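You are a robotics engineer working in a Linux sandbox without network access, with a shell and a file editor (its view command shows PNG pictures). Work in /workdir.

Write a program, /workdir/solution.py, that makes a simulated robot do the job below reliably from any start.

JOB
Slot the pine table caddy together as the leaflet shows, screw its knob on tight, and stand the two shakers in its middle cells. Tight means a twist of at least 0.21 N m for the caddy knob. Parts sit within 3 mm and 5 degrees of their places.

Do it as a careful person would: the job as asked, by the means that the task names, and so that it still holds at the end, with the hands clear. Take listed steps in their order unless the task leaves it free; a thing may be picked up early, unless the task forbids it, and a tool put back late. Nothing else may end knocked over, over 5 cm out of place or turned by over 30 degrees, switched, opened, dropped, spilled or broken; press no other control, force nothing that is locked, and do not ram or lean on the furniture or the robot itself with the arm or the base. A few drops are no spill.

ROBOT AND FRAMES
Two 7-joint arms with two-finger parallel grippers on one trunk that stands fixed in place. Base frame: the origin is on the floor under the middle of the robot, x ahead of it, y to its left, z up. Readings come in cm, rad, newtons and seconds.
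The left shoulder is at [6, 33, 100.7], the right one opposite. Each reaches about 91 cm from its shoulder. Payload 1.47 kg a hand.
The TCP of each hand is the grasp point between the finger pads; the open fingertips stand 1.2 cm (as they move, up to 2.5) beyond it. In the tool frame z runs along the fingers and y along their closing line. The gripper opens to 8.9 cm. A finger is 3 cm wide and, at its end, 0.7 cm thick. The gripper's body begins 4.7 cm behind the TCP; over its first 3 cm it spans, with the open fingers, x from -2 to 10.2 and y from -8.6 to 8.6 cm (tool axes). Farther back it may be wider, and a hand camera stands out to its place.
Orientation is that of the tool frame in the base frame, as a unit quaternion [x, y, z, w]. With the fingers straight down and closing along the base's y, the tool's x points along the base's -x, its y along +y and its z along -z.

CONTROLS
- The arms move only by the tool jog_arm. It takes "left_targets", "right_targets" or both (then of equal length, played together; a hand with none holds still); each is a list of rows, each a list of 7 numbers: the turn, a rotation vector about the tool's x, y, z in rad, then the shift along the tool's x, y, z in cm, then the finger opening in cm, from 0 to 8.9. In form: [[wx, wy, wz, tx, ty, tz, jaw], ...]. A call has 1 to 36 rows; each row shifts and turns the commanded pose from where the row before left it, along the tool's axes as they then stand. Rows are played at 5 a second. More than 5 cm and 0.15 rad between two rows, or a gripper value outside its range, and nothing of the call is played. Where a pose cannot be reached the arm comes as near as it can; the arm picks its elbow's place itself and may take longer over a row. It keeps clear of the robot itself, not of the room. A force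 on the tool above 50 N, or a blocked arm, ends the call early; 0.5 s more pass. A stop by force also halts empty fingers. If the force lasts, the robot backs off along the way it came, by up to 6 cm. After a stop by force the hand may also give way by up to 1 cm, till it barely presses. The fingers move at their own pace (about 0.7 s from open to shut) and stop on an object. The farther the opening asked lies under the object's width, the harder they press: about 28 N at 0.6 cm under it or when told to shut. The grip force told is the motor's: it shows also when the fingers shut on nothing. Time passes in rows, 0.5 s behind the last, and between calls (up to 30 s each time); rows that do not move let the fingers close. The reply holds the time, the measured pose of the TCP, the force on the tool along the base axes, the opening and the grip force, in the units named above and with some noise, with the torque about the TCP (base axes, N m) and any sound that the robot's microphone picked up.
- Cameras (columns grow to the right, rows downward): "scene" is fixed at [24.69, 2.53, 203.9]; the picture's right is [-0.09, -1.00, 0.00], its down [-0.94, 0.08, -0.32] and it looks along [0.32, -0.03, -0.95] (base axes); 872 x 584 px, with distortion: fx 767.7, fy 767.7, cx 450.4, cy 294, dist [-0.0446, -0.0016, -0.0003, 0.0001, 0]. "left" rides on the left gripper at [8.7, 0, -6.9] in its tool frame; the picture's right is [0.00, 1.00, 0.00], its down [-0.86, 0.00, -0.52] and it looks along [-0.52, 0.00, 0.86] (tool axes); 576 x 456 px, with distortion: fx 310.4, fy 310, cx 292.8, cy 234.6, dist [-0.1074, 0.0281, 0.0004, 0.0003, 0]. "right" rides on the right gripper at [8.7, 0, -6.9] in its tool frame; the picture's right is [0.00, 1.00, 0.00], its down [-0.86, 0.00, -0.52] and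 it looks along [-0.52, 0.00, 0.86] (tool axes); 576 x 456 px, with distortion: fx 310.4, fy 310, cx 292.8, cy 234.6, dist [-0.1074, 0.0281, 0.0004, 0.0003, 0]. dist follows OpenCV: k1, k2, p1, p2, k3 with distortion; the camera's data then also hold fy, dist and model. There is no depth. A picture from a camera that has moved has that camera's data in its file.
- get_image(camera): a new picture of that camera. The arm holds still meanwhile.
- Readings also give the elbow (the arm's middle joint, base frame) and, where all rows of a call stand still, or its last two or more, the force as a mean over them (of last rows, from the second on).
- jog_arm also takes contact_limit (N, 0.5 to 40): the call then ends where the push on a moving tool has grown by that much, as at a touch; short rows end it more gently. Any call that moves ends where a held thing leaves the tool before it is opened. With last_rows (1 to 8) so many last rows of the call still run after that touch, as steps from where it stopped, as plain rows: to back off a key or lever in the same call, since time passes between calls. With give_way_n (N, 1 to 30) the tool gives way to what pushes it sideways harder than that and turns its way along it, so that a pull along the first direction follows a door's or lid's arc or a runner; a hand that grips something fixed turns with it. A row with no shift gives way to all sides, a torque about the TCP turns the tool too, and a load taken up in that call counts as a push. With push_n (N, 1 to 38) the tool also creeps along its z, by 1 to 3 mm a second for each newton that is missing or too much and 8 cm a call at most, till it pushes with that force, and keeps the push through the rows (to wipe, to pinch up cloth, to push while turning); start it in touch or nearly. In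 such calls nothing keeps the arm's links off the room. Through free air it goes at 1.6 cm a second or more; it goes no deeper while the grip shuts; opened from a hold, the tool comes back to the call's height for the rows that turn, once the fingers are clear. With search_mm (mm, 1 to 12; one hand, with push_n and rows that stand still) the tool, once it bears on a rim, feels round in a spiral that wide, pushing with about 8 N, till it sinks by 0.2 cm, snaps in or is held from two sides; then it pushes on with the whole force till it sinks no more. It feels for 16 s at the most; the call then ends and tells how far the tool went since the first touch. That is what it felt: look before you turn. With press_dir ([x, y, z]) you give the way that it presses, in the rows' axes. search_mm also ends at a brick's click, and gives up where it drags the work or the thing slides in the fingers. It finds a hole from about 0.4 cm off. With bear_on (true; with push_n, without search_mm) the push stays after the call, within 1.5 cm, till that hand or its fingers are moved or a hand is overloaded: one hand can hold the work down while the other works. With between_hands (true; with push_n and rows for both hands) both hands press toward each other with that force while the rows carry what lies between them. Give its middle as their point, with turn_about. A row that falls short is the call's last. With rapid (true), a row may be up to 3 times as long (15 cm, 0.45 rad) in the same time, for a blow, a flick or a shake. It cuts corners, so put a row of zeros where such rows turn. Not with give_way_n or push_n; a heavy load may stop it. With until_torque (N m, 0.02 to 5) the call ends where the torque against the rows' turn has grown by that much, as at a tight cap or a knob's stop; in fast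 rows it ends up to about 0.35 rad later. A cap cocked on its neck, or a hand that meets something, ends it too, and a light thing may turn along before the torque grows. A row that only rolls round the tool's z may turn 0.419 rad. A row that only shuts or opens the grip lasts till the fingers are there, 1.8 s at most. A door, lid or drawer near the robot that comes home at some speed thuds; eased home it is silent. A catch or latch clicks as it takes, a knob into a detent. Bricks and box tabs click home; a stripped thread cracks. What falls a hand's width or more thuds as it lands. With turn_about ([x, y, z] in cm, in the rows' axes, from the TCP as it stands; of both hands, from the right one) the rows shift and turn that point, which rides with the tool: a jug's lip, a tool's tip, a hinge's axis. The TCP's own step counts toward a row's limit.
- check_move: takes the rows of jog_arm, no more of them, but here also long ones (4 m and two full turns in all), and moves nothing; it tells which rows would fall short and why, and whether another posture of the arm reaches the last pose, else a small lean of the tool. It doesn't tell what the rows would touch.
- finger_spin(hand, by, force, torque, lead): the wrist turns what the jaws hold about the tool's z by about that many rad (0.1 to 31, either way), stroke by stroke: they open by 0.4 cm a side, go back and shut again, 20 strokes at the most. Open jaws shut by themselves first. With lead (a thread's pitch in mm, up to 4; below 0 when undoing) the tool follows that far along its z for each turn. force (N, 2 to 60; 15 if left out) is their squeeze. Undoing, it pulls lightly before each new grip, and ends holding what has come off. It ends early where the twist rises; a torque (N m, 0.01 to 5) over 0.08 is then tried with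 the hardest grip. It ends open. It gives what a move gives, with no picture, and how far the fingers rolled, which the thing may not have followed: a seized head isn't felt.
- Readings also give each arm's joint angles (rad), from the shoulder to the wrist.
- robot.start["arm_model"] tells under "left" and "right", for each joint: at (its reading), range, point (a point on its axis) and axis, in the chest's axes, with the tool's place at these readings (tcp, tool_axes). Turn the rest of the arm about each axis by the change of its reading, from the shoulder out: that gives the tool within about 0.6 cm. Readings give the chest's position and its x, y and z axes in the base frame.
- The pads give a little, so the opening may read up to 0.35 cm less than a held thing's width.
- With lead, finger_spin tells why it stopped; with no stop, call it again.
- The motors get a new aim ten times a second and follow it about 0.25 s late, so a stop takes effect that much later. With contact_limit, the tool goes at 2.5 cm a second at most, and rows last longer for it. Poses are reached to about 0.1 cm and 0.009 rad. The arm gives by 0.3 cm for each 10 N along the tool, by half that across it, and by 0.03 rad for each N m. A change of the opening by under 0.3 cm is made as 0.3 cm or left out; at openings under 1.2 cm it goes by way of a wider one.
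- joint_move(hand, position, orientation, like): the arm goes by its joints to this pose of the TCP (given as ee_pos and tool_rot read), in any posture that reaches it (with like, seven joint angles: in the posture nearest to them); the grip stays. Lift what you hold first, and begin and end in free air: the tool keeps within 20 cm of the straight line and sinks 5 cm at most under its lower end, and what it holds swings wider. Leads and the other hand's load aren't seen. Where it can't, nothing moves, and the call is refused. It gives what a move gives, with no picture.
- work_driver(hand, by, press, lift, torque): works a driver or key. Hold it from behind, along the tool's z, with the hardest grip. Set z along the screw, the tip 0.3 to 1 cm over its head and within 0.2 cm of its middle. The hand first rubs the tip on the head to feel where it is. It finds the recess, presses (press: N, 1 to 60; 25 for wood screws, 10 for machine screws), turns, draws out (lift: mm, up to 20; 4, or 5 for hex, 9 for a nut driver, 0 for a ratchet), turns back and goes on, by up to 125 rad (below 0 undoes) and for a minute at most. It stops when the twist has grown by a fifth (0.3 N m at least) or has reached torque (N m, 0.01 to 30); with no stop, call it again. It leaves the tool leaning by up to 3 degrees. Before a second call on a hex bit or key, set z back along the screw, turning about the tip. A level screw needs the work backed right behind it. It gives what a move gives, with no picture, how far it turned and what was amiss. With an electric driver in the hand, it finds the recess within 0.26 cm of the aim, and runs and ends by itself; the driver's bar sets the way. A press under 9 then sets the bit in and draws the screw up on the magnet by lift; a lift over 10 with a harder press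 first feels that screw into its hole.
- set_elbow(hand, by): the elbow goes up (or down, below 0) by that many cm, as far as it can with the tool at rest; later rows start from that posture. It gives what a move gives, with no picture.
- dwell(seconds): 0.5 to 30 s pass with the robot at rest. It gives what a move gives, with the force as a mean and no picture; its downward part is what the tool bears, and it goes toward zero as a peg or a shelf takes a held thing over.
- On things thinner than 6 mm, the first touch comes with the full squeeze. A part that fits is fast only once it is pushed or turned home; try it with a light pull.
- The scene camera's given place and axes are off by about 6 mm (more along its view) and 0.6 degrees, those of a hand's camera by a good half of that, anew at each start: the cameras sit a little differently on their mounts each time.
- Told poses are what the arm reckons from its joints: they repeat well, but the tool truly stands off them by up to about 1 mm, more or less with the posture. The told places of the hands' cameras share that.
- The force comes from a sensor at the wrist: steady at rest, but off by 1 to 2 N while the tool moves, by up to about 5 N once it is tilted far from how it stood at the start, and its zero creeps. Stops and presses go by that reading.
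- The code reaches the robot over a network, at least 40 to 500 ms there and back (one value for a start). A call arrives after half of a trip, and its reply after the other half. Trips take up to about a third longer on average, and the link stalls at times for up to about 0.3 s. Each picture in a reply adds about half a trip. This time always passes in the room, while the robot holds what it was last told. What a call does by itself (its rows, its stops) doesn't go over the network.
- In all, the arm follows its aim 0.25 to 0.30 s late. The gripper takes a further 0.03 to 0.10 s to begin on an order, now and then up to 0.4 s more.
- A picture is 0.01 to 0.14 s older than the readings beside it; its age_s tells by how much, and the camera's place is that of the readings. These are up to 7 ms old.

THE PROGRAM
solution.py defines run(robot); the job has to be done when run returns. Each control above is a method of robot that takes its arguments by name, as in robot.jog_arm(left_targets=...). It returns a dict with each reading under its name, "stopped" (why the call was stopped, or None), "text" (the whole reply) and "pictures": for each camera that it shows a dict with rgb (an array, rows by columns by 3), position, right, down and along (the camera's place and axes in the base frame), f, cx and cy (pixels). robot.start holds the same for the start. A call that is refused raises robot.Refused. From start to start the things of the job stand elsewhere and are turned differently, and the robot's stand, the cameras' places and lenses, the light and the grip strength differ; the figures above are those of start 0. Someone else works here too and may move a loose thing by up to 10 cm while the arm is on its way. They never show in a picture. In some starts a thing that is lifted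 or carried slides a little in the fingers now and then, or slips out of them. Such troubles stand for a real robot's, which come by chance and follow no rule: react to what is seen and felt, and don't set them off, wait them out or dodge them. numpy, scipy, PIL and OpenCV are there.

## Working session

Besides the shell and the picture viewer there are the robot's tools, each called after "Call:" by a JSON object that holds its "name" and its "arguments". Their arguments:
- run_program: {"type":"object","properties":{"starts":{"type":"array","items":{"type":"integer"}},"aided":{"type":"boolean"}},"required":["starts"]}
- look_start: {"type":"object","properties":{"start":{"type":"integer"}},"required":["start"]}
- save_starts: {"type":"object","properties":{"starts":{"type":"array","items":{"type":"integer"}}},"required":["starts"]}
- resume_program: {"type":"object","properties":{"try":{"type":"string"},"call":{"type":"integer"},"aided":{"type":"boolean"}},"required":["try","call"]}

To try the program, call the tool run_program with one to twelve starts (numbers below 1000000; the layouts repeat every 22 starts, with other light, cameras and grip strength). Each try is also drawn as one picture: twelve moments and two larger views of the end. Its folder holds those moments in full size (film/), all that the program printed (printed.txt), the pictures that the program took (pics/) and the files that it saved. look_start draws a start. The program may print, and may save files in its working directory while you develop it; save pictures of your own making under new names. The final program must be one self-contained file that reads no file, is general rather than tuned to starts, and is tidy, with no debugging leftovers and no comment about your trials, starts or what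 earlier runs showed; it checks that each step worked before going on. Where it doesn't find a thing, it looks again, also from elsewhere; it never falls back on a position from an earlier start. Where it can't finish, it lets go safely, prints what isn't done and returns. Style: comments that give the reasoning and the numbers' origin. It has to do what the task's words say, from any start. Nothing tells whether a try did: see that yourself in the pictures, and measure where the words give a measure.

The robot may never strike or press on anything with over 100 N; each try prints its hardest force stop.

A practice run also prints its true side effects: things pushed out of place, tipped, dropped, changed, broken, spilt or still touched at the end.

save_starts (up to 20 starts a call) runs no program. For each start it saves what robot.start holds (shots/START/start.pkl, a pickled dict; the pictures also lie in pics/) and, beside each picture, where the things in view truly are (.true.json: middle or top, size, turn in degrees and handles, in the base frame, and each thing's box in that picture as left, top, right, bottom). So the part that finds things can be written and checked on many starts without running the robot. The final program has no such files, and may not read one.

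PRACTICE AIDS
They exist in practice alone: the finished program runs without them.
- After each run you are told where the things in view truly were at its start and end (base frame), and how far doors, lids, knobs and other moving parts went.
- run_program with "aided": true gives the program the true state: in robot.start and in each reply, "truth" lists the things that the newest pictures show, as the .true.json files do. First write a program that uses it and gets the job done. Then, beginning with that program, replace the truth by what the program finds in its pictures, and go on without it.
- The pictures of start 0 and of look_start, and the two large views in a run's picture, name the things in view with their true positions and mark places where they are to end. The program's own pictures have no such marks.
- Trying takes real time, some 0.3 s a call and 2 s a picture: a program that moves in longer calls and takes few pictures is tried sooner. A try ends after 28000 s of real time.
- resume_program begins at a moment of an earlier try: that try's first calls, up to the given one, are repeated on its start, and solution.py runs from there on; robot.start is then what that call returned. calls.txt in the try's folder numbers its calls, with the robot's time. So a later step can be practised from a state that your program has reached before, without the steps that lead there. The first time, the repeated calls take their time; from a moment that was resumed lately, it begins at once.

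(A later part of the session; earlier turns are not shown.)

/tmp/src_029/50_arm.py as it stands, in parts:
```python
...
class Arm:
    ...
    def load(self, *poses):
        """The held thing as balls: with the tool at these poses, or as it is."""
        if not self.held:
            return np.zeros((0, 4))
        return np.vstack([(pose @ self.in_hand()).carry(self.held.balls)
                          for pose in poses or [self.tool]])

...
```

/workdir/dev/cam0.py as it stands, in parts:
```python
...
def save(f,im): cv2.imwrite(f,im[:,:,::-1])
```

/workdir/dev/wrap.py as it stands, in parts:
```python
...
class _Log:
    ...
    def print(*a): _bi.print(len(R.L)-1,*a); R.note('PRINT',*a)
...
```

Call:
{"name": "run_program", "arguments": {"starts": [159,160,161,162,163,164,165,166,167,168,169,170]}}

```text
start 159: the program ran to its end; ended at 796 s after 380 calls; force stops 0; side effects: none; picture: runs/029_start159/film.png
truly, at the start (base frame, cm): caddy floor middle [75.2, 17.7, 79.7], turned -8.0 degrees; side rail middle [68.9, 38.8, 78.0], turned -1.0 degrees; side rail middle [68.8, 32.8, 78.0], turned -1.0 degrees; cross board middle [73.5, -4.7, 78.2], turned -1.0 degrees; cross board middle [73.4, -9.9, 78.2], turned -1.0 degrees; cross board middle [73.3, -15.1, 78.2], turned -1.0 degrees; cross board middle [73.2, -20.3, 78.2], turned -1.0 degrees; middle rail middle [69.0, 44.8, 78.8], turned -1.0 degrees; salt shaker middle [70.4, 3.3, 79.5], turned -150.0 degrees; pepper shaker middle [55.1, -0.9, 79.5], turned 167.0 degrees; caddy knob middle [51.9, -30.1, 74.9], turned -42.0 degrees
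truly, at the end (base frame, cm): caddy floor middle [60.7, 10.9, 79.7], turned -91.0 degrees; side rail middle [53.9, 11.1, 77.9], turned -91.0 degrees; side rail middle [67.5, 10.7, 77.9], turned -91.0 degrees; cross board middle [60.9, 21.1, 79.1], turned -2.0 degrees; cross board middle [60.8, 14.3, 79.1], turned -2.0 degrees; cross board middle [60.6, 7.5, 79.1], turned -2.0 degrees; cross board middle [60.5, 0.7, 79.1], turned -2.0 degrees; middle rail middle [60.7, 10.9, 79.7], turned -91.0 degrees; salt shaker middle [57.2, 11.0, 80.9], turned -152.0 degrees; pepper shaker middle [64.2, 10.9, 80.9], turned -157.0 degrees; caddy knob middle [60.7, 10.9, 86.9], turned -111.0 degrees; long board rack middle [68.9, 38.8, 75.7], turned -91.0 degrees
The caddy is done.

start 160: the program ran to its end; ended at 682 s after 346 calls; force stops 0; side effects: none; picture: runs/029_start160/film.png
truly, at the start (base frame, cm): caddy floor middle [70.5, 6.8, 79.7], turned -9.0 degrees; side rail middle [69.0, 35.0, 78.0], turned 0.0 degrees; side rail middle [69.0, 29.0, 78.0], turned 0.0 degrees; cross board middle [74.5, -8.4, 78.2], turned 0.0 degrees; cross board middle [74.5, -13.6, 78.2], turned 0.0 degrees; cross board middle [74.5, -18.8, 78.2], turned 0.0 degrees; cross board middle [74.5, -24.0, 78.2], turned 0.0 degrees; middle rail middle [69.0, 41.0, 78.8], turned 0.0 degrees; salt shaker middle [59.0, -11.0, 79.5], turned -90.0 degrees; pepper shaker middle [66.4, -30.2, 78.3], turned 167.0 degrees; caddy knob middle [52.3, 1.9, 75.5], turned -178.0 degrees
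truly, at the end (base frame, cm): caddy floor middle [61.6, 8.0, 79.7], turned -90.0 degrees; side rail middle [54.8, 8.0, 77.9], turned -90.0 degrees; side rail middle [68.4, 8.1, 77.9], turned -90.0 degrees; cross board middle [61.5, 18.2, 79.1], turned 0.0 degrees; cross board middle [61.6, 11.4, 79.1], turned 0.0 degrees; cross board middle [61.7, 4.6, 79.1], turned 0.0 degrees; cross board middle [61.7, -2.2, 79.1], turned 0.0 degrees; middle rail middle [61.6, 8.0, 79.7], turned -90.0 degrees; salt shaker middle [65.2, 8.1, 80.9], turned -40.0 degrees; pepper shaker middle [58.1, 8.1, 80.9], turned 137.0 degrees; caddy knob middle [61.6, 8.0, 86.9], turned -97.0 degrees; long board rack middle [69.0, 35.0, 75.7], turned -90.0 degrees
The caddy is done.

start 161: the program ran to its end; ended at 718 s after 365 calls; force stops 0; side effects: none; picture: runs/029_start161/film.png
truly, at the start (base frame, cm): caddy floor middle [71.7, 13.5, 79.7], turned -2.0 degrees; side rail middle [69.8, 35.3, 78.0], turned 0.0 degrees; side rail middle [69.8, 29.3, 78.0], turned 0.0 degrees; cross board middle [75.5, -8.0, 78.2], turned 0.0 degrees; cross board middle [75.6, -13.2, 78.2], turned 0.0 degrees; cross board middle [75.6, -18.4, 78.2], turned 0.0 degrees; cross board middle [75.6, -23.6, 78.2], turned 0.0 degrees; middle rail middle [69.8, 41.3, 78.8], turned 0.0 degrees; salt shaker middle [59.2, -5.8, 79.5], turned -11.0 degrees; pepper shaker middle [62.4, -18.9, 79.5], turned 83.0 degrees; caddy knob middle [62.3, -24.9, 76.1], turned -60.0 degrees
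truly, at the end (base frame, cm): caddy floor middle [62.2, 11.2, 79.7], turned -90.0 degrees; side rail middle [55.4, 11.3, 77.9], turned -90.0 degrees; side rail middle [69.0, 11.2, 77.9], turned -90.0 degrees; cross board middle [62.1, 21.4, 79.1], turned 0.0 degrees; cross board middle [62.2, 14.6, 79.1], turned 0.0 degrees; cross board middle [62.3, 7.8, 79.1], turned 0.0 degrees; cross board middle [62.3, 1.0, 79.1], turned 0.0 degrees; middle rail middle [62.2, 11.2, 79.7], turned -89.0 degrees; salt shaker middle [65.7, 11.3, 80.9], turned 20.0 degrees; pepper shaker middle [58.6, 11.3, 80.9], turned 163.0 degrees; caddy knob middle [62.2, 11.2, 86.9], turned -88.0 degrees; long board rack middle [69.8, 35.5, 75.7], turned -90.0 degrees
The caddy is done.

start 162: the program ran to its end; ended at 855 s after 367 calls; force stops 0; side effects: none; picture: runs/029_start162/film.png
truly, at the start (base frame, cm): caddy floor middle [74.2, -0.1, 79.7], turned -91.0 degrees; side rail middle [69.7, 26.0, 78.0], turned -1.0 degrees; side rail middle [69.6, 20.0, 78.0], turned -1.0 degrees; cross board middle [74.4, -17.5, 78.2], turned -1.0 degrees; cross board middle [74.3, -22.7, 78.2], turned -1.0 degrees; cross board middle [74.2, -27.9, 78.2], turned -1.0 degrees; cross board middle [74.1, -33.1, 78.2], turned -1.0 degrees; middle rail middle [69.8, 32.0, 78.8], turned -1.0 degrees; salt shaker middle [58.8, -19.8, 79.5], turned -91.0 degrees; pepper shaker middle [61.7, -40.7, 78.3], turned -105.0 degrees; caddy knob middle [54.0, -6.5, 76.1], turned 84.0 degrees; green cutting board middle [69.2, 0.0, 74.1], turned -91.0 degrees; long board rack middle [69.7, 26.0, 75.7], turned -91.0 degrees
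truly, at the end (base frame, cm): caddy floor middle [61.9, 4.9, 79.7], turned -92.0 degrees; side rail middle [55.2, 5.1, 77.9], turned -92.0 degrees; side rail middle [68.8, 4.7, 77.9], turned -92.0 degrees; cross board middle [62.3, 15.1, 79.1], turned -2.0 degrees; cross board middle [62.1, 8.3, 79.1], turned -2.0 degrees; cross board middle [61.9, 1.5, 79.1], turned -2.0 degrees; cross board middle [61.7, -5.3, 79.1], turned -1.0 degrees; middle rail middle [62.0, 4.9, 79.7], turned -92.0 degrees; salt shaker middle [65.5, 4.7, 80.9], turned -73.0 degrees; pepper shaker middle [58.4, 5.0, 80.9], turned -119.0 degrees; caddy knob middle [61.9, 4.9, 86.9], turned -98.0 degrees; long board rack middle [69.7, 26.0, 75.7], turned -91.0 degrees; short board rack middle [74.2, -25.3, 75.7], turned -91.0 degrees
lay the caddy floor ready: the caddy floor slipped out of the fingers
The caddy is done.

start 163: the program ran to its end; ended at 821 s after 387 calls; force stops 0; side effects: none; picture: runs/029_start163/film.png
truly, at the start (base frame, cm): caddy floor middle [74.2, 12.8, 79.7], turned -90.0 degrees; side rail middle [69.3, 38.8, 78.0], turned 0.0 degrees; side rail middle [69.3, 32.8, 78.0], turned 0.0 degrees; cross board middle [74.6, -4.7, 78.2], turned 0.0 degrees; cross board middle [74.6, -9.9, 78.2], turned 0.0 degrees; cross board middle [74.5, -15.1, 78.2], turned 0.0 degrees; cross board middle [74.5, -20.3, 78.2], turned 0.0 degrees; middle rail middle [69.3, 44.8, 78.8], turned 0.0 degrees; salt shaker middle [59.2, 10.2, 79.5], turned 98.0 degrees; pepper shaker middle [53.6, -6.4, 79.5], turned 98.0 degrees; caddy knob middle [58.2, 26.0, 76.1], turned 17.0 degrees
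truly, at the end (base frame, cm): caddy floor middle [61.9, 11.0, 79.7], turned -90.0 degrees; side rail middle [55.0, 10.9, 77.9], turned -90.0 degrees; side rail middle [68.6, 11.1, 77.9], turned -90.0 degrees; cross board middle [61.7, 21.2, 79.1], turned 0.0 degrees; cross board middle [61.8, 14.4, 79.1], turned 0.0 degrees; cross board middle [61.9, 7.6, 79.1], turned 0.0 degrees; cross board middle [61.9, 0.8, 79.1], turned 0.0 degrees; middle rail middle [61.8, 11.0, 79.7], turned -89.0 degrees; salt shaker middle [58.3, 10.9, 80.9], turned 139.0 degrees; pepper shaker middle [65.4, 11.0, 80.9], turned 144.0 degrees; caddy knob middle [61.9, 11.0, 86.9], turned -142.0 degrees; long board rack middle [69.3, 38.8, 75.7], turned -90.0 degrees
The caddy is done.

start 164: the program ran to its end; ended at 784 s after 359 calls; force stops 0; side effects: none; picture: runs/029_start164/film.png
truly, at the start (base frame, cm): caddy floor middle [74.1, 14.4, 79.7], turned -92.0 degrees; side rail middle [69.8, 40.5, 78.0], turned -2.0 degrees; side rail middle [69.7, 34.5, 78.0], turned -2.0 degrees; cross board middle [74.1, -3.0, 78.2], turned -2.0 degrees; cross board middle [74.0, -8.2, 78.2], turned -2.0 degrees; cross board middle [73.9, -13.4, 78.2], turned -2.0 degrees; cross board middle [73.7, -18.6, 78.2], turned -2.0 degrees; middle rail middle [70.0, 46.5, 78.8], turned -2.0 degrees; salt shaker middle [60.7, -1.7, 79.5], turned 11.0 degrees; pepper shaker middle [57.9, -10.2, 79.5], turned 121.0 degrees; caddy knob middle [55.6, 17.7, 76.1], turned 120.0 degrees; green cutting board middle [69.1, 14.5, 74.1], turned -92.0 degrees; long board rack middle [69.8, 40.5, 75.7], turned -92.0 degrees
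truly, at the end (base frame, cm): caddy floor middle [61.5, 12.8, 79.7], turned -92.0 degrees; side rail middle [54.7, 13.0, 77.9], turned -92.0 degrees; side rail middle [68.3, 12.6, 77.9], turned -92.0 degrees; cross board middle [61.7, 23.0, 79.1], turned -2.0 degrees; cross board middle [61.6, 16.2, 79.1], turned -2.0 degrees; cross board middle [61.4, 9.4, 79.1], turned -2.0 degrees; cross board middle [61.2, 2.6, 79.1], turned -2.0 degrees; middle rail middle [61.5, 12.8, 79.7], turned -91.0 degrees; salt shaker middle [65.0, 12.7, 80.9], turned 50.0 degrees; pepper shaker middle [58.0, 12.9, 80.9], turned 179.0 degrees; caddy knob middle [61.5, 12.8, 86.9], turned -95.0 degrees; long board rack middle [69.8, 40.5, 75.7], turned -92.0 degrees
The caddy is done.

start 165: the program ran to its end; ended at 655 s after 337 calls; force stops 0; side effects: none; picture: runs/029_start165/film.png
truly, at the start (base frame, cm): caddy floor middle [68.3, 11.6, 79.7], turned 177.0 degrees; side rail middle [69.2, 32.4, 78.0], turned 0.0 degrees; side rail middle [69.2, 26.4, 78.0], turned 0.0 degrees; cross board middle [74.9, -11.0, 78.2], turned 0.0 degrees; cross board middle [75.0, -16.2, 78.2], turned 0.0 degrees; cross board middle [75.0, -21.4, 78.2], turned 0.0 degrees; cross board middle [75.0, -26.6, 78.2], turned 0.0 degrees; middle rail middle [69.2, 38.4, 78.8], turned 0.0 degrees; salt shaker middle [62.2, -7.5, 79.5], turned -170.0 degrees; pepper shaker middle [63.9, -32.4, 78.3], turned 50.0 degrees; caddy knob middle [56.6, -29.9, 75.5], turned -119.0 degrees
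truly, at the end (base frame, cm): caddy floor middle [62.1, 9.1, 79.7], turned 89.0 degrees; side rail middle [55.3, 9.2, 77.9], turned -91.0 degrees; side rail middle [68.9, 9.0, 77.9], turned -91.0 degrees; cross board middle [62.3, 19.3, 79.1], turned -1.0 degrees; cross board middle [62.2, 12.5, 79.1], turned -1.0 degrees; cross board middle [62.0, 5.7, 79.1], turned -1.0 degrees; cross board middle [61.8, -1.1, 79.1], turned -1.0 degrees; middle rail middle [62.1, 9.1, 79.7], turned -91.0 degrees; salt shaker middle [65.7, 9.0, 80.9], turned -110.0 degrees; pepper shaker middle [58.5, 9.2, 80.9], turned 19.0 degrees; caddy knob middle [62.1, 9.1, 86.9], turned -92.0 degrees; long board rack middle [69.2, 32.4, 75.7], turned -90.0 degrees
The caddy is done.

start 166: the program ran to its end; ended at 682 s after 354 calls; force stops 0; side effects: none; picture: runs/029_start166/film.png
truly, at the start (base frame, cm): caddy floor middle [74.0, 9.0, 79.7], turned -90.0 degrees; side rail middle [69.0, 35.0, 78.0], turned 0.0 degrees; side rail middle [69.0, 29.0, 78.0], turned 0.0 degrees; cross board middle [74.5, -8.4, 78.2], turned 0.0 degrees; cross board middle [74.5, -13.6, 78.2], turned 0.0 degrees; cross board middle [74.5, -18.8, 78.2], turned 0.0 degrees; cross board middle [74.5, -24.0, 78.2], turned 0.0 degrees; middle rail middle [69.0, 41.0, 78.8], turned 0.0 degrees; salt shaker middle [59.7, -1.4, 79.5], turned -142.0 degrees; pepper shaker middle [65.7, -30.5, 78.3], turned -33.0 degrees; caddy knob middle [56.3, -23.6, 76.1], turned 118.0 degrees; green cutting board middle [69.0, 9.0, 74.1], turned -90.0 degrees; long board rack middle [69.0, 35.0, 75.7], turned -90.0 degrees
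truly, at the end (base frame, cm): caddy floor middle [61.7, 8.6, 79.7], turned -90.0 degrees; side rail middle [54.9, 8.6, 77.9], turned -90.0 degrees; side rail middle [68.5, 8.5, 77.9], turned -90.0 degrees; cross board middle [61.7, 18.8, 79.1], turned 0.0 degrees; cross board middle [61.7, 12.0, 79.1], turned 0.0 degrees; cross board middle [61.6, 5.2, 79.1], turned 0.0 degrees; cross board middle [61.7, -1.6, 79.1], turned 0.0 degrees; middle rail middle [61.7, 8.6, 79.7], turned -90.0 degrees; salt shaker middle [65.3, 8.5, 80.9], turned -93.0 degrees; pepper shaker middle [58.2, 8.7, 80.9], turned -63.0 degrees; caddy knob middle [61.7, 8.6, 86.9], turned -96.0 degrees; long board rack middle [69.0, 34.7, 75.7], turned -90.0 degrees
The caddy is done.

start 167: the program ran to its end; ended at 811 s after 375 calls; force stops 0; side effects: none; picture: runs/029_start167/film.png
truly, at the start (base frame, cm): caddy floor middle [73.4, 9.3, 79.7], turned -91.0 degrees; side rail middle [68.9, 35.4, 78.0], turned -1.0 degrees; side rail middle [68.8, 29.4, 78.0], turned -1.0 degrees; cross board middle [73.5, -8.1, 78.2], turned -1.0 degrees; cross board middle [73.4, -13.3, 78.2], turned -1.0 degrees; cross board middle [73.3, -18.5, 78.2], turned -1.0 degrees; cross board middle [73.2, -23.7, 78.2], turned -1.0 degrees; middle rail middle [69.1, 41.4, 78.8], turned -1.0 degrees; salt shaker middle [58.0, 5.4, 79.5], turned 166.0 degrees; pepper shaker middle [57.7, -24.9, 79.5], turned 37.0 degrees; caddy knob middle [54.9, -3.8, 76.1], turned 107.0 degrees
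truly, at the end (base frame, cm): caddy floor middle [61.0, 8.0, 79.7], turned -91.0 degrees; side rail middle [54.2, 8.2, 77.9], turned -91.0 degrees; side rail middle [67.8, 7.9, 77.9], turned -91.0 degrees; cross board middle [61.1, 18.2, 79.1], turned -1.0 degrees; cross board middle [61.0, 11.4, 79.1], turned -1.0 degrees; cross board middle [60.9, 4.6, 79.1], turned -1.0 degrees; cross board middle [60.8, -2.1, 79.1], turned -1.0 degrees; middle rail middle [61.0, 8.0, 79.7], turned -91.0 degrees; salt shaker middle [64.4, 7.9, 80.9], turned -165.0 degrees; pepper shaker middle [57.4, 8.0, 80.9], turned 56.0 degrees; caddy knob middle [61.0, 8.0, 86.9], turned -89.0 degrees; long board rack middle [68.9, 35.3, 75.7], turned -91.0 degrees
stand shaker 2 in its cell: the shaker doesn't sit in its place
The caddy is done.

start 168: the program ran to its end; ended at 770 s after 341 calls; force stops 0; side effects: none; picture: runs/029_start168/film.png
truly, at the start (base frame, cm): caddy floor middle [65.8, 9.3, 79.7], turned -87.0 degrees; side rail middle [69.0, 35.0, 78.0], turned 0.0 degrees; side rail middle [69.0, 29.0, 78.0], turned 0.0 degrees; cross board middle [74.5, -8.4, 78.2], turned 0.0 degrees; cross board middle [74.5, -13.6, 78.2], turned 0.0 degrees; cross board middle [74.5, -18.8, 78.2], turned 0.0 degrees; cross board middle [74.5, -24.0, 78.2], turned 0.0 degrees; middle rail middle [69.0, 41.0, 78.8], turned 0.0 degrees; salt shaker middle [59.0, -11.0, 79.5], turned -90.0 degrees; pepper shaker middle [59.0, -26.2, 79.5], turned 46.0 degrees; caddy knob middle [51.3, -18.5, 75.6], turned -140.0 degrees
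truly, at the end (base frame, cm): caddy floor middle [62.0, 8.6, 79.7], turned -90.0 degrees; side rail middle [55.2, 8.6, 77.9], turned -90.0 degrees; side rail middle [68.8, 8.6, 77.9], turned -90.0 degrees; cross board middle [62.1, 18.8, 79.1], turned 0.0 degrees; cross board middle [62.0, 12.0, 79.1], turned 0.0 degrees; cross board middle [62.0, 5.2, 79.1], turned 0.0 degrees; cross board middle [61.9, -1.5, 79.1], turned 0.0 degrees; middle rail middle [62.0, 8.6, 79.7], turned -90.0 degrees; salt shaker middle [65.5, 8.6, 80.9], turned -40.0 degrees; pepper shaker middle [58.5, 8.7, 80.9], turned 25.0 degrees; caddy knob middle [62.0, 8.6, 86.9], turned -136.0 degrees; long board rack middle [69.0, 35.0, 75.7], turned -90.0 degrees
The caddy is done.

start 169: the program ran to its end; ended at 843 s after 412 calls; force stops 0; side effects: none; picture: runs/029_start169/film.png
truly, at the start (base frame, cm): caddy floor middle [74.2, -3.1, 79.7], turned -89.0 degrees; side rail middle [68.6, 22.8, 78.0], turned 1.0 degrees; side rail middle [68.7, 16.8, 78.0], turned 1.0 degrees; cross board middle [75.0, -20.4, 78.2], turned 1.0 degrees; cross board middle [75.1, -25.6, 78.2], turned 1.0 degrees; cross board middle [75.2, -30.8, 78.2], turned 1.0 degrees; cross board middle [75.3, -36.0, 78.2], turned 1.0 degrees; middle rail middle [68.5, 28.8, 78.8], turned 1.0 degrees; salt shaker middle [58.5, -18.0, 79.5], turned -137.0 degrees; pepper shaker middle [61.4, -41.5, 78.3], turned 4.0 degrees; caddy knob middle [55.4, -4.3, 76.1], turned 61.0 degrees
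truly, at the end (base frame, cm): caddy floor middle [52.7, 4.2, 79.7], turned -92.0 degrees; side rail middle [59.5, 4.0, 77.9], turned -92.0 degrees; side rail middle [45.9, 4.6, 77.9], turned -92.0 degrees; cross board middle [53.1, 14.4, 79.1], turned -2.0 degrees; cross board middle [52.9, 7.6, 79.1], turned -2.0 degrees; cross board middle [52.6, 0.8, 79.1], turned -2.0 degrees; cross board middle [52.3, -5.9, 79.1], turned -3.0 degrees; middle rail middle [52.8, 4.3, 79.7], turned -92.0 degrees; salt shaker middle [56.2, 4.2, 80.9], turned -140.0 degrees; pepper shaker middle [49.2, 4.4, 80.9], turned -8.0 degrees; caddy knob middle [52.7, 4.2, 86.9], turned 51.0 degrees; long board rack middle [68.8, 23.5, 75.7], turned -92.0 degrees; short board rack middle [75.2, -28.2, 75.7], turned -89.0 degrees
slot in side rail 1: the caddy isn't where it was
screw the knob tight: the caddy isn't where it was
The caddy is done.

start 170: the program ran to its end; ended at 930 s after 426 calls; force stops 0; side effects: none; picture: runs/029_start170/film.png
truly, at the start (base frame, cm): caddy floor middle [73.4, 8.0, 79.7], turned 86.0 degrees; side rail middle [70.5, 32.9, 78.0], turned -1.0 degrees; side rail middle [70.4, 26.9, 78.0], turned -1.0 degrees; cross board middle [75.3, -10.6, 78.2], turned -1.0 degrees; cross board middle [75.3, -15.8, 78.2], turned -1.0 degrees; cross board middle [75.2, -21.0, 78.2], turned -1.0 degrees; cross board middle [75.1, -26.2, 78.2], turned -1.0 degrees; middle rail middle [70.6, 38.9, 78.8], turned -1.0 degrees; salt shaker middle [61.5, -11.2, 79.5], turned -173.0 degrees; pepper shaker middle [53.5, -24.7, 79.5], turned -129.0 degrees; caddy knob middle [56.2, 11.0, 76.1], turned -134.0 degrees
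truly, at the end (base frame, cm): caddy floor middle [63.1, 8.7, 79.7], turned 88.0 degrees; side rail middle [56.3, 8.9, 77.9], turned -92.0 degrees; side rail middle [69.9, 8.5, 77.9], turned -92.0 degrees; cross board middle [63.5, 18.9, 79.1], turned -2.0 degrees; cross board middle [63.2, 12.1, 79.1], turned -2.0 degrees; cross board middle [63.0, 5.3, 79.1], turned -2.0 degrees; cross board middle [62.8, -1.5, 79.1], turned -2.0 degrees; middle rail middle [63.1, 8.7, 79.7], turned -92.0 degrees; salt shaker middle [66.6, 8.6, 80.9], turned -126.0 degrees; pepper shaker middle [59.5, 8.9, 80.9], turned -171.0 degrees; caddy knob middle [63.1, 8.7, 86.9], turned 49.0 degrees; long board rack middle [70.5, 32.7, 75.7], turned -91.0 degrees
stand shaker 1 in its cell: the shaker slipped out of the fingers
The caddy is done.
```

View /workdir/runs/029_start169/film.png

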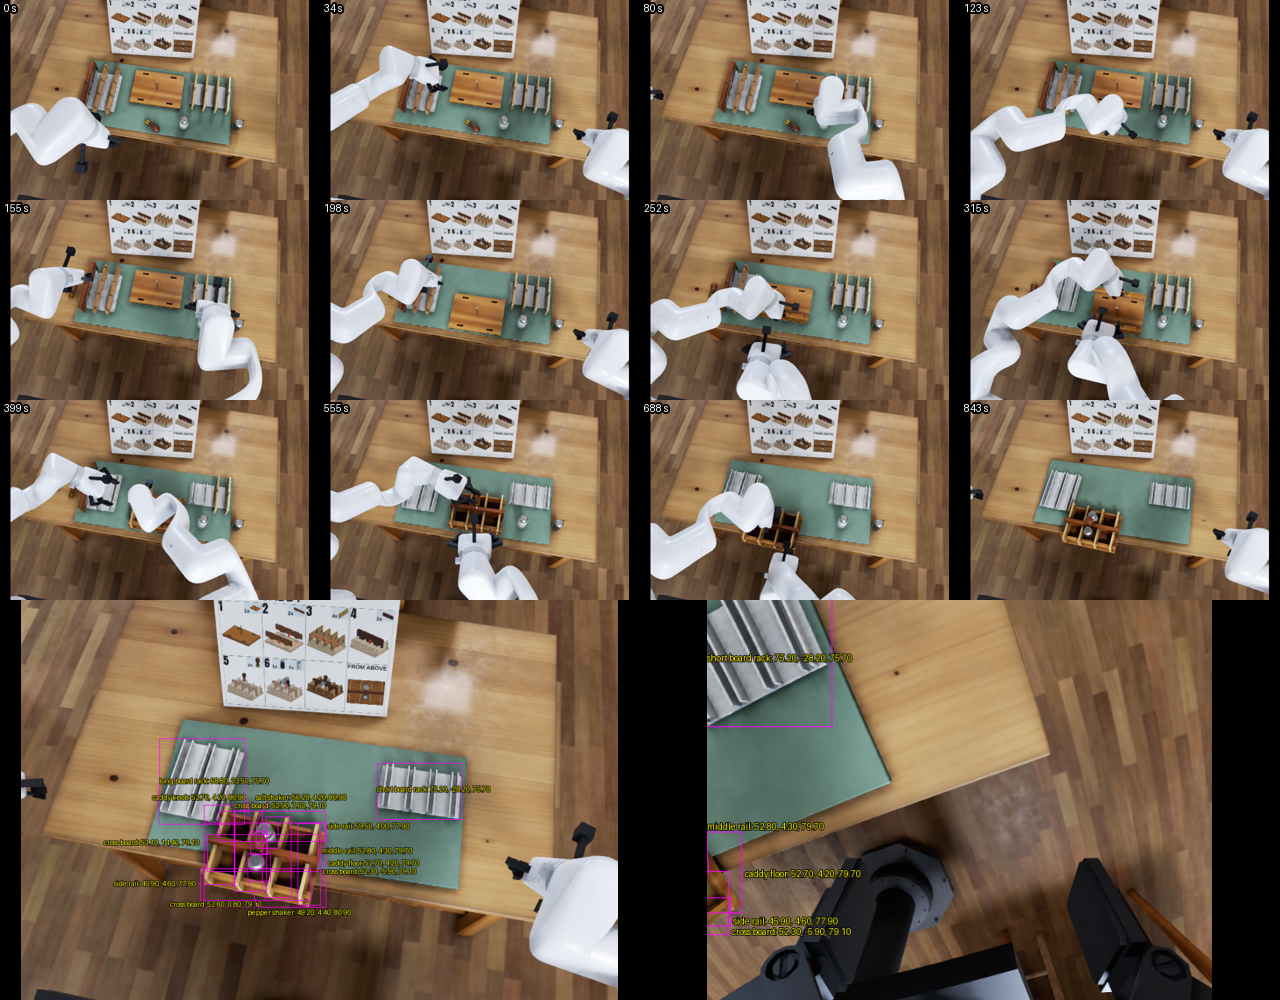

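```bash
cd /workdir; cat runs/029_start169/printed.txt | tail -8; ls runs/029_start169/film; ls runs/029_start169/pics | grep png | tr '\n' ' '
```

```text
slot in side rail 1: the caddy isn't where it was
screw the knob tight: the caddy isn't where it was
The caddy is done.
00_0s.png
01_34s.png
02_80s.png
03_123s.png
04_155s.png
05_198s.png
06_252s.png
07_315s.png
08_399s.png
09_555s.png
10_688s.png
11_843s.png
000_left.png 000_right.png 000_scene.png 004_left.png 005_right.png 009_left.png 012_left.png 014_left.png 017_left.png 021_right.png 023_right.png 026_right.png 028_right.png 032_right.png 042_right.png 048_right.png 052_left.png 062_left.png 069_left.png 072_left.png 074_right.png 076_left.png 079_left.png 083_right.png 091_right.png 097_right.png 100_left.png 111_left.png 112_right.png 113_left.png 114_right.png 118_right.png 120_right.png 125_left.png 126_right.png 128_left.png 129_right.png 136_left.png 137_right.png 141_right.png 148_right.png 154_right.png 157_left.png 168_left.png 169_right.png 171_left.png 172_right.png 178_left.png 179_right.png 183_right.png 192_right.png 193_left.png 195_right.png 196_left.png 201_right.png 202_left.png 205_right.png 214_right.png 215_left.png 218_right.png 219_left.png 225_right.png 226_left.png 229_right.png 238_right.png 239_left.png 241_right.png 242_left.png 247_right.png 248_left.png 250_right.png 259_right.png 260_left.png 262_right.png 263_left.png 269_right.png 270_left.png 273_left.png 284_left.png 285_right.png 287_left.png 288_right.png 294_left.png 295_right.png 298_left.png 307_left.png 308_right.png 310_left.png 311_right.png 318_left.png 319_right.png 326_left.png 328_left.png 330_right.png 334_right.png 340_left.png 401_left.png 402_right.png 405_right.png 415_right.png 416_left.png 419_right.png 420_left.png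 426_right.png 427_left.png 430_right.png 432_right.png 441_right.png 442_left.png 444_right.png 445_left.png 452_right.png 453_left.png 456_left.png 457_right.png 
```

```bash
cd /workdir && awk '$2>535 && $2<665' runs/029_start169/calls.txt | tr '\n' ';'; python - <<'E'
from PIL import Image
import json
fs=['311_right','318_left','319_right','326_left','328_left','330_right']
ims=[Image.open(f'runs/029_start169/pics/{f}.png').convert('RGB') for f in fs]
W,H=ims[0].size
o=Image.new('RGB',(3*W,2*H))
for i,m in enumerate(ims): o.paste(m,((i%3)*W,(i//3)*H))
o.save('/tmp/v169.png')
for f in fs:
    j=json.load(open(f'runs/029_start169/pics/{f}.json')); print(f,j['position'],j['along'],j.get('time'))
E
```

```text
257 537.7 s jog_arm;258 539.4 s jog_arm;259 539.6 s get_image;260 541.6 s jog_arm;261 545.0 s jog_arm;262 546.8 s jog_arm;263 548.7 s jog_arm;264 555.4 s jog_arm;265 556.9 s jog_arm;266 558.7 s jog_arm;267 558.9 s get_image;268 559.3 s get_image;269 562.7 s jog_arm;270 563.0 s get_image;271 563.3 s get_image;272 566.7 s jog_arm;273 567.8 s jog_arm;274 569.9 s jog_arm;275 572.5 s jog_arm;276 576.1 s jog_arm;277 577.4 s jog_arm;278 577.7 s get_image;279 578.0 s get_image;280 581.7 s joint_move;281 582.9 s jog_arm;282 586.0 s joint_move;283 589.0 s joint_move;284 591.0 s jog_arm;285 591.2 s get_image;286 593.9 s jog_arm;287 594.1 s get_image;288 596.8 s jog_arm;289 597.0 s get_image;290 604.2 s jog_arm;291 606.7 s joint_move;292 608.7 s jog_arm;293 608.9 s get_image;294 611.1 s jog_arm;295 614.5 s jog_arm;296 615.8 s jog_arm;297 619.2 s jog_arm;298 619.4 s get_image;299 621.4 s jog_arm;300 623.9 s jog_arm;301 625.8 s jog_arm;302 629.2 s jog_arm;303 630.8 s jog_arm;304 633.8 s jog_arm;305 634.9 s jog_arm;306 637.9 s jog_arm;307 639.0 s jog_arm;308 642.0 s jog_arm;309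 643.2 s jog_arm;310 644.3 s jog_arm;311 647.3 s jog_arm;312 648.5 s jog_arm;313 651.4 s jog_arm;314 652.8 s jog_arm;315 656.0 s jog_arm;316 657.2 s jog_arm;317 660.1 s jog_arm;318 661.3 s jog_arm;319 662.7 s jog_arm;311_right [48.32, -12.0, 115.54] [0.1385, 0.0632, -0.9884] None
318_left [63.35, 0.53, 107.95] [-0.1757, -0.692, -0.7003] None
319_right [48.31, -12.0, 115.54] [0.1385, 0.0632, -0.9884] None
326_left [52.82, 4.57, 98.84] [0.2373, 0.0022, -0.9715] None
328_left [59.55, 15.54, 118.03] [-0.0021, -0.0053, -1.0] None
330_right [60.44, -25.57, 118.08] [-0.0017, 0.0057, -1.0] None
```

View /tmp/v169.png

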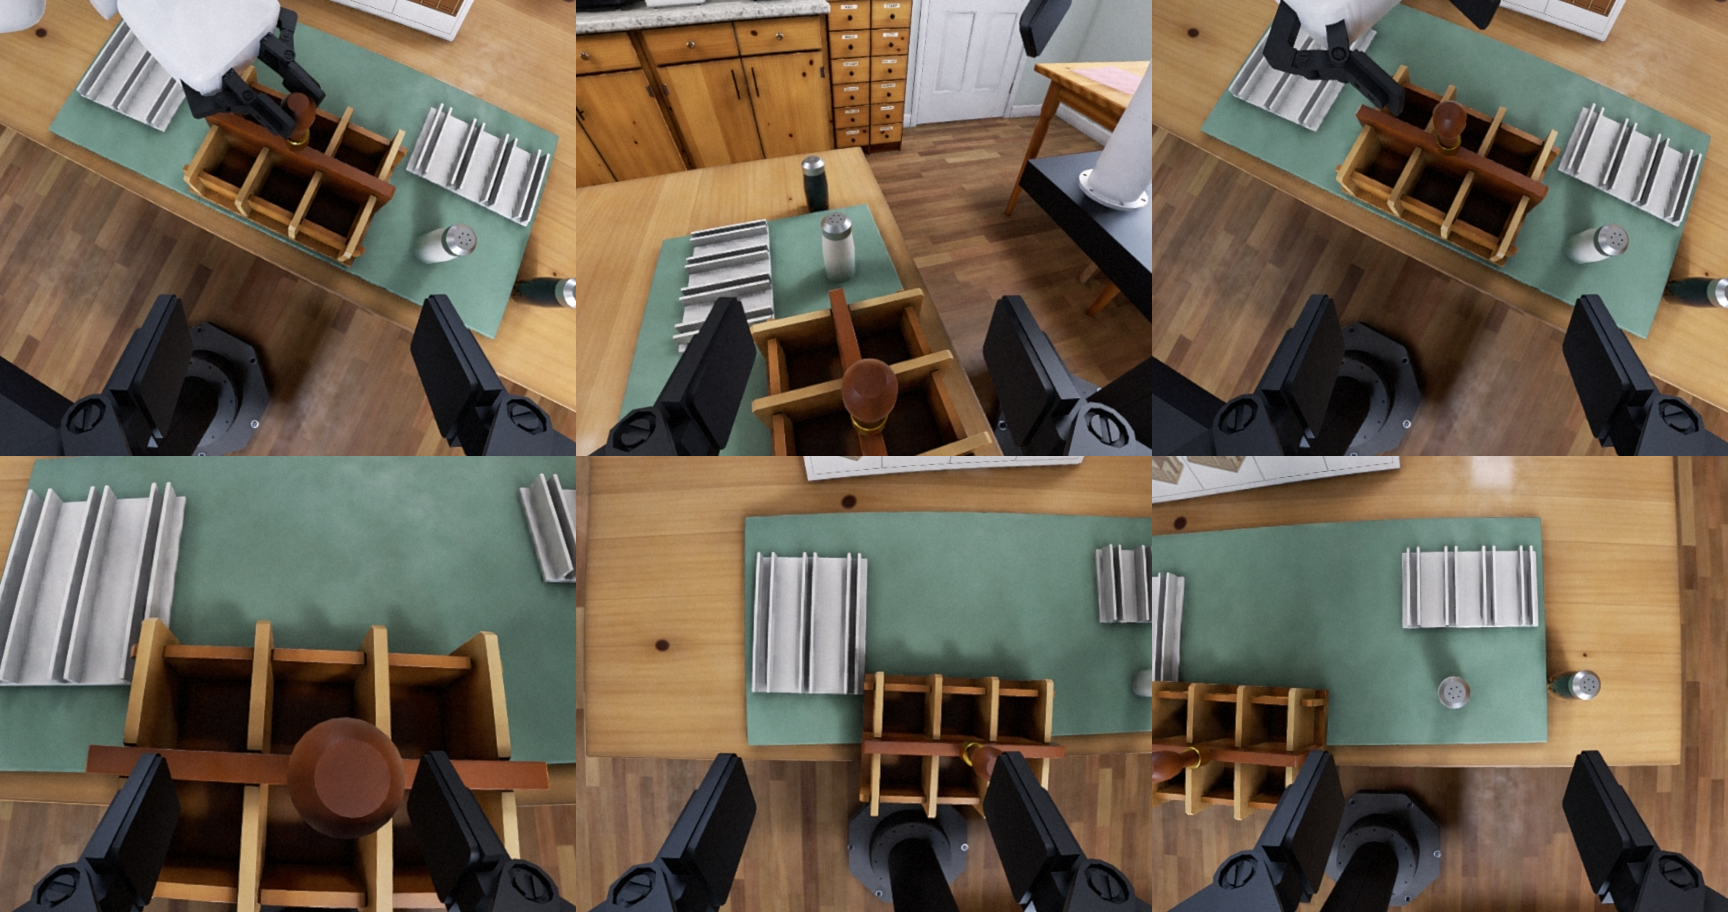

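```bash
cd /workdir && cat runs/029_start169/pics/318_left.json; echo; cat src/50_arm.py
```

```text
{"position": [63.35, 0.53, 107.95], "right": [-0.97, 0.2432, 0.0031], "down": [0.1681, 0.6798, -0.7139], "along": [-0.1757, -0.692, -0.7003], "f": 310.4, "cx": 292.8, "cy": 234.6, "fy": 310.0, "dist": [-0.1074, 0.0281, 0.0004, 0.0003, 0], "model": "radial", "age_s": 0.035}


# ---------------------------------------------------------------- the arms

# From the arm model: TCP to wrist along and across the tool; the two long links, and how far
# each is kinked from the axis that it rolls about.
HAND_LENGTH, WRIST_OFFSET = 24.7, 7.6
UPPER_ARM, FOREARM, KINKS = 29.77, 35.12, vec(10.2, 12.7) * DEG
STRETCH = UPPER_ARM + FOREARM - 1.5     # the elbow is never made quite straight
CAMERA = vec(8.7, 0, -6.9)              # in the tool frame
CAMERA_TILT = 31 * DEG                  # the tool's tilt at which the camera looks straight down
SLIDE = vec(0.4, 0.03, 0.4, 0.5 * DEG, 5 * DEG, 0.5 * DEG)  # of a thing between the pads
ROLL = vec(0, 0, 0, 2 * DEG, 0, 2 * DEG)                    # a thick thing may also roll there


class Dropped(Trouble):
    """A held thing has left the fingers."""

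    def __init__(self, body):
        super().__init__(f"the {body.name} slipped out of the fingers")
        self.body = body


class Refusal(Trouble):
    """The robot didn't take an order."""


class Arm:
    def __init__(self, robot, side):
        self.robot, self.side, self.sign = robot, side, 1 if side == "left" else -1
        start = robot.start
        model = start["arm_model"][side]
        chest = Frame(start["chest position"], np.array(start["chest axes"]).T)
        self.q0, self.limits = np.array(model["at"]), np.array(model["range"]).T
        self.joints, self.axes = chest.out(model["point"]), unit(model["axis"] @ chest.R.T)
        self.tool0 = chest @ Frame(model["tcp"], np.array(model["tool_axes"]).T)
        self.shoulder = self.joints[0]
        aside = self.shoulder + vec(44, 16 * self.sign, 0)     # beside the work, above all of it
        self.rest = Frame(aside, tool_axes(self.azimuth(aside), 15 * DEG))
        self.tool, self.mount = Frame(), Frame()    # measured pose; the camera's mounting error
        self.pinch = Frame(parent=self.tool)        # a held thing rides with this and may slide
        self.held, self.other = None, None
        self.taken_at = None                        # the tool's pose when it took what it holds
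        self.jaw, self.jaw_sent = OPEN, None        # the opening asked for
        self.read(start)

    def read(self, reply):
        turn = Rotation.from_quat(reply[self.side + "_tool_rot"]).as_matrix()
        self.tool.put(Frame(reply[self.side + "_ee_pos"], turn))
        self.q = np.array(reply[self.side + "_joint angles"])
        self.gap = reply[self.side + "_finger_gap"]
        self.force = np.array(reply[self.side + "_wrist_force"])

    # -- what the arm can reach

    def links(self, q):
        """The tool's pose, and each joint's axis and place."""
        link, axes, points = Frame(), [], []
        for joint, axis, angle in zip(self.joints, self.axes, q - self.q0):
            axes.append(link.R @ axis)
            points.append(link.out(joint))
            R = rot(axis * angle)
            link = link @ Frame(joint - R @ joint, R)
        return link @ self.tool0, np.array(axes), np.array(points)

    def solve(self, pose):
        """Joint angles, elbow and wrist for a pose (or a stack), with the elbow straight up. The
        wrist is bent down or sideways if that takes at most 2 rad of forearm roll, else up."""
        down, up = self._solve(pose, 1), self._solve(pose, -1)
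        return [np.where(np.abs(down[0][..., 4:5]) < 2, a, b) for a, b in zip(down, up)]

    def posture(self, pose):
        return self.solve(pose)[0]

    def _solve(self, pose, bend):
        x, z = pose.R[..., 0], pose.R[..., 2]
        flange = pose.t - HAND_LENGTH * z - self.shoulder
        offset = square_to(unit(flange * [1, 1, 0]) + EZ, z)
        for _ in range(5):      # the wrist's place and the forearm's direction depend on each other
            wrist = flange - WRIST_OFFSET * offset
            cosine = (dot(wrist, wrist) - UPPER_ARM ** 2 - FOREARM ** 2) / (2 * UPPER_ARM * FOREARM)
            elbow = np.arccos(np.clip(cosine, -1, 1))
            lift = (np.arccos(unit(wrist)[..., 2]) - KINKS[0]
                    - np.arctan2(FOREARM * np.sin(elbow), UPPER_ARM + FOREARM * np.cos(elbow)))
            elbow += KINKS.sum()
            ahead, pitch = unit(wrist * [1, 1, 0]), (lift + elbow)[..., None]
            forearm = np.sin(pitch) * ahead + np.cos(pitch) * EZ
            offset = unit(offset + 2 * bend * square_to(forearm, z))
        under = np.cos(pitch) * ahead - np.sin(pitch) * EZ
        mirror = -self.sign
        q = np.stack([mirror * heading(ahead), lift, 0 * lift, elbow,
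                      mirror * angle_about(forearm, under, bend * square_to(z, forearm)),
                      bend * np.arccos(np.clip(dot(forearm, z), -1, 1)),
                      mirror * angle_about(z, offset, x)], -1)
        upper = lift[..., None] + KINKS[0]
        return (q, self.shoulder + UPPER_ARM * (np.sin(upper) * ahead + np.cos(upper) * EZ),
                self.shoulder + wrist)

    def follow(self, q, poses):
        """The joint angles after a path, or None if it comes near a joint's limit or a straight
        wrist, where the arm would wind itself up. The arm moves its joints as little as it can."""
        weights = vec(1, 1, 1, 30, 30, 30)      # 1 rad counts as 30 cm
        low, high = self.limits + [[0.12], [-0.12]]
        for pose in [*poses, poses[-1]]:
            now, axes, points = self.links(q)
            J = (np.c_[np.cross(axes, now.t - points), axes] * weights).T
            miss = weights * np.r_[pose.t - now.t, rotvec(pose.R @ now.R.T)]
            q = q + J.T @ np.linalg.solve(J @ J.T + 0.3 * np.eye(6), miss)
            if abs(q[5]) < 0.15 or np.any((q < low) | (q > high)):
                return None
        return q

    def azimuth(self, point):
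        return heading(point - self.shoulder)

    def spare(self, pose):
        """How much farther (cm) the arm could stretch at this pose."""
        z = pose.R[..., 2]
        flange = pose.t - HAND_LENGTH * z - self.shoulder
        return STRETCH - norm(flange - WRIST_OFFSET * square_to(flange, z), axis=-1)

    def twist(self, pose):
        """How far the hand is turned from having its camera on the side away from the shoulder."""
        return wrap(heading(np.cross(EZ, pose.R[:, 1])) - self.azimuth(pose.t))

    def strain(self, poses, rise=0.0):
        """How awkward each pose and the way up from it are for this arm; infinite if too much."""
        low = poses if isinstance(poses, Frame) else stack(poses)
        both = stack([low, low.moved(EZ * np.reshape(rise, (-1, 1)))])
        (q, _, wrist), spare = self.solve(both), self.spare(both)
        roll, bend, turn = q[..., 4], q[..., 5], q[..., 6]
        camera_up, fingers_up = low.R[:, 2, 0], low.R[:, 2, 2]
        # How far hand and wrist reach toward the other arm's half of the table.
        crossing = (0.02 * np.maximum(10 - self.sign * low.t[:, 1], 0)
                    + 0.08 * np.maximum(5 - self.sign * wrist[..., 1], 0))
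        cost = (0.025 * np.maximum(7 - spare, 0) ** 2 + (turn / 1.9) ** 4 + 0.25 * roll ** 2
                + 3 * (bend < 0) + (0.35 / np.maximum(np.abs(bend), 0.17)) ** 3
                + (1 + fingers_up) ** 2 + crossing)
        bad = ((spare < -0.3) | (np.abs(turn) > 2.6) | (np.abs(bend) < 0.12) | (bend < -1.4)
               | (q[..., 3] > 2.9) | (camera_up < -0.6) | (fingers_up > 0.1))
        return np.where(bad, np.inf, cost).max(0)

    def path(self, a, b):
        """Close poses from a to b, turning the way that keeps the last joint within its range."""
        yaws = [self.azimuth(p.t) + self.twist(p) for p in (a, b)]
        a, b = (Frame(p.t, spin(-yaw) @ p.R) for p, yaw in zip((a, b), yaws))
        distance, angle = a.apart(b)
        n = int(max(distance / 1.5, angle / (6 * DEG), abs(yaws[1] - yaws[0]) / (6 * DEG))) + 1
        poses = [(a.toward(b, s), yaws[0] + s * (yaws[1] - yaws[0]))
                 for s in np.arange(1, n + 1) / n]
        return [self.leaned(Frame(p.t, spin(yaw) @ p.R)) for p, yaw in poses]

    def leaned(self, pose):
        """The pose, leaned toward the shoulder as far as it takes to bring it within reach."""
        axis = spin(self.azimuth(pose.t)) @ -EY
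        for _ in range(40):
            if self.spare(pose) >= -0.3:
                break
            pose = Frame(pose.t, rot(axis * DEG) @ pose.R)
        return pose

    def balls(self, *poses, gap=None):
        """Hand, wrist and forearm as balls in the base frame: at these poses, or as they are."""
        hand = hand_balls(round(self.gap if gap is None else gap, 1))
        elbows, wrists = self.solve(stack(poses))[1:] if poses else self.links(self.q)[2][3:5, None]
        forearm = [np.c_[wrists + s * (elbows - wrists), np.full(len(wrists), radius)]
                   for s, radius in ((0, 6.5), (0.25, 5.5), (0.5, 5.5), (0.75, 5.5))]
        return np.vstack([pose.carry(hand) for pose in poses or [self.tool]] + forearm)

    def load(self, *poses):
        """The held thing as balls: with the tool at these poses, or as it is."""
        if not self.held:
            return np.zeros((0, 4))
        return np.vstack([(pose @ self.in_hand()).carry(self.held.balls)
                          for pose in poses or [self.tool]])

    def sag(self):
        """How far the held thing can sink unnoticed. It can slide as far as the pads overlap it,
        and a board that is held off its middle then also swings, so that one end droops."""
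        if not self.held or is_turned(self.held):
            return 1.2 if self.held else 0.0
        lever = norm((self.held.middle() - self.pinch.world().t)[:2])
        return 3.0 + 2 * min(lever, 2.2)

    def swept(self, *poses, gap=None):
        """The room to keep free for the arm and for its load, which may have slid down."""
        load = self.load(*poses)
        return np.vstack([self.balls(*poses, gap=gap), load, load - vec(0, 0, self.sag(), 0)])

    def over_source(self, height):
        """The tool's pose over where the load came from, with its underside at this height."""
        low = (self.load(self.taken_at) @ vec(0, 0, 1, -1)).min()
        return self.taken_at.moved(EZ * (height - low))

    def in_hand(self):
        return self.pinch @ self.held

    def leeway(self):
        """How far a fit may move the held thing between the pads, as standard deviations."""
        free = SLIDE + ROLL * (self.gap > 1.5)
        if is_turned(self.held):    # a turn about its own axis doesn't show
            free[3:] *= 1 - self.held.R[:, 2] ** 2
        return free

    # -- moving

    def call(self, control, **arguments):
        try:
            reply = getattr(self.robot, control)(**arguments)
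        except self.robot.Refused as refusal:
            raise Refusal(f"{control} was refused: {refusal}") from None
        self.read(reply)
        self.other.read(reply)
        stopped = reply["stopped"] or ""
        if "left the tool" in stopped and control == "jog_arm":
            self.call("dwell", seconds=0.6)     # the fingers need that long to close on nothing
        for arm in (self, self.other):
            if arm.held and arm.gap < 0.25:
                raise Dropped(arm.let_go())
        return stopped

    def play(self, rows, **options):
        """Play rows of (turn, shift); returns why they were stopped, if they were."""
        if self.jaw != self.jaw_sent:       # a row of its own lasts till the fingers are there
            rows = [np.zeros(6), *rows]
        rows, self.jaw_sent = [[*map(float, row), float(self.jaw)] for row in rows], self.jaw
        for first in range(0, len(rows), 36):
            targets = {self.side + "_targets": rows[first:first + 36]}
            stopped = self.call("jog_arm", **targets, **options)
            if stopped:
                return stopped
        return ""

    def rows(self, leg, pace):
        """Rows along a list of poses, starting and ending gently."""
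        turn = 0.1 if self.held else 0.14       # a row may turn 0.15 rad
        effort = np.cumsum([0] + [max(np.divide(a.apart(b), (pace, turn))) + 1e-9
                                  for a, b in zip(leg, leg[1:])])
        full = int(np.ceil(effort[-1] - 1.25))
        steps = [0.5] + [1] * full + [0.5, 0.25] if effort[-1] > 0.6 else [1]
        marks = np.interp(np.cumsum(steps) / sum(steps) * effort[-1], effort, np.arange(len(leg)))
        index = np.minimum(marks.astype(int), len(leg) - 2)
        poses = [leg[0]] + [leg[i].toward(leg[i + 1], m - i) for i, m in zip(index, marks)]
        moves = [a.inverse() @ b for a, b in zip(poses, poses[1:])]
        return [np.r_[rotvec(move.R), move.t] for move in moves]

    def move(self, *legs, pace=None, **options):
        """Go through poses, or lists of poses that are passed without slowing down."""
        rows, at = [], self.tool.world()
        for leg in legs:
            leg = [at, *(leg if isinstance(leg, list) else [leg])]
            rows += self.rows(leg, pace or (3.0 if self.held else 4.5))
            at = leg[-1]
        # A row at rest lets the arm, which follows 0.3 s late, arrive before it is read.
        return self.play(rows + [np.zeros(6)], **options)

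    def go(self, *legs, **options):
        """A move through free air that has to arrive."""
        goal = legs[-1][-1] if isinstance(legs[-1], list) else legs[-1]
        for way in (legs, [goal]):
            force = self.force
            stopped = self.move(*way, **options)
            if self.at(goal) and "passed its limit" not in stopped:
                return
            push = self.force - force
            if norm(push) > 7:      # tilting the hand changes the reading by 5 N at most
                self.move(self.tool.moved(2 * unit(push)), pace=1)
            if norm(push) > 7 or "passed its limit" in stopped:
                raise Trouble(f"the {self.side} hand met something")
            if not self.at(goal, 3, 6 * DEG):
                break
        raise Trouble(f"the {self.side} hand didn't arrive: {stopped or 'it fell short'}")

    def at(self, pose, distance=0.35, angle=1.3 * DEG):
        return np.all(np.less(self.tool.apart(pose), (distance, angle)))

    def feel(self, goal, force, pace=0.3, enough=0.0):
        """Go straight on till something resists; returns how much of the way is left.

        The force reading wavers while the tool moves, so a stop with more than `enough` of
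        the way left counts only if a second try gets no farther.
        """
        way, left = unit(goal.t - self.tool.t), np.inf
        for _ in range(5):
            stopped = self.move(goal, pace=pace, contact_limit=force)
            before, left = left, (goal.t - self.tool.t) @ way
            if not stopped or left <= enough or before - left < 0.1:
                break
        return left

    def swing_to(self, pose, like=None):
        """Go by the joints, as a rule into the elbow-up posture; only for poses in free air."""
        like = self.posture(pose) if like is None else like
        self.call("joint_move", hand=self.side, position=pose.t.tolist(), like=like.tolist(),
                  orientation=Rotation.from_matrix(pose.R).as_quat().tolist())

    def busy(self):
        return self.held or self.jaw == 0

    def set_jaw(self, opening):
        self.jaw, self.jaw_sent = opening, None
        self.play([])

    def hold(self, body, point):
        """Note that the body is in the fingers, which touch it round this point."""
        pose = body.world()
        self.pinch.put(Frame(point, self.tool.R), self.tool)
        body.put(pose, self.pinch)
        self.pinch.t[1] = 0     # the fingers have centred it
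        if body.shapes is SHAKER:   # and they turn a cylinder square to them
            R = swing(body.R[:, 2], square_to(body.R[:, 2], EY))
            body.t, body.R = R @ body.t, R @ body.R
        self.held, self.taken_at = body, self.tool.world()
        body.home, body.tipped = None, False

    def let_go(self):
        body, self.held = self.held, None
        body.put(body.world())
        return body

    def look(self):
        picture = self.robot.get_image(camera=self.side)["pictures"][self.side]
        hands = [Body("hand", hand_shapes(round(arm.gap, 1)), arm.tool.t, arm.tool.R)
                 for arm in (self, self.other)]
        return View(picture, self.mount, hands)


def camera_pose(target, yaw, slope, distance, raised=0.0):
    """The tool pose that puts the camera `distance` from a target, seeing it `slope` from the
    vertical toward `yaw`, and `raised` above the picture's middle, clear of the fingers."""
    R = tool_axes(yaw, CAMERA_TILT + slope - raised)
    return Frame(target - distance * tool_axes(yaw, slope)[:, 2] - R @ CAMERA, R)
```

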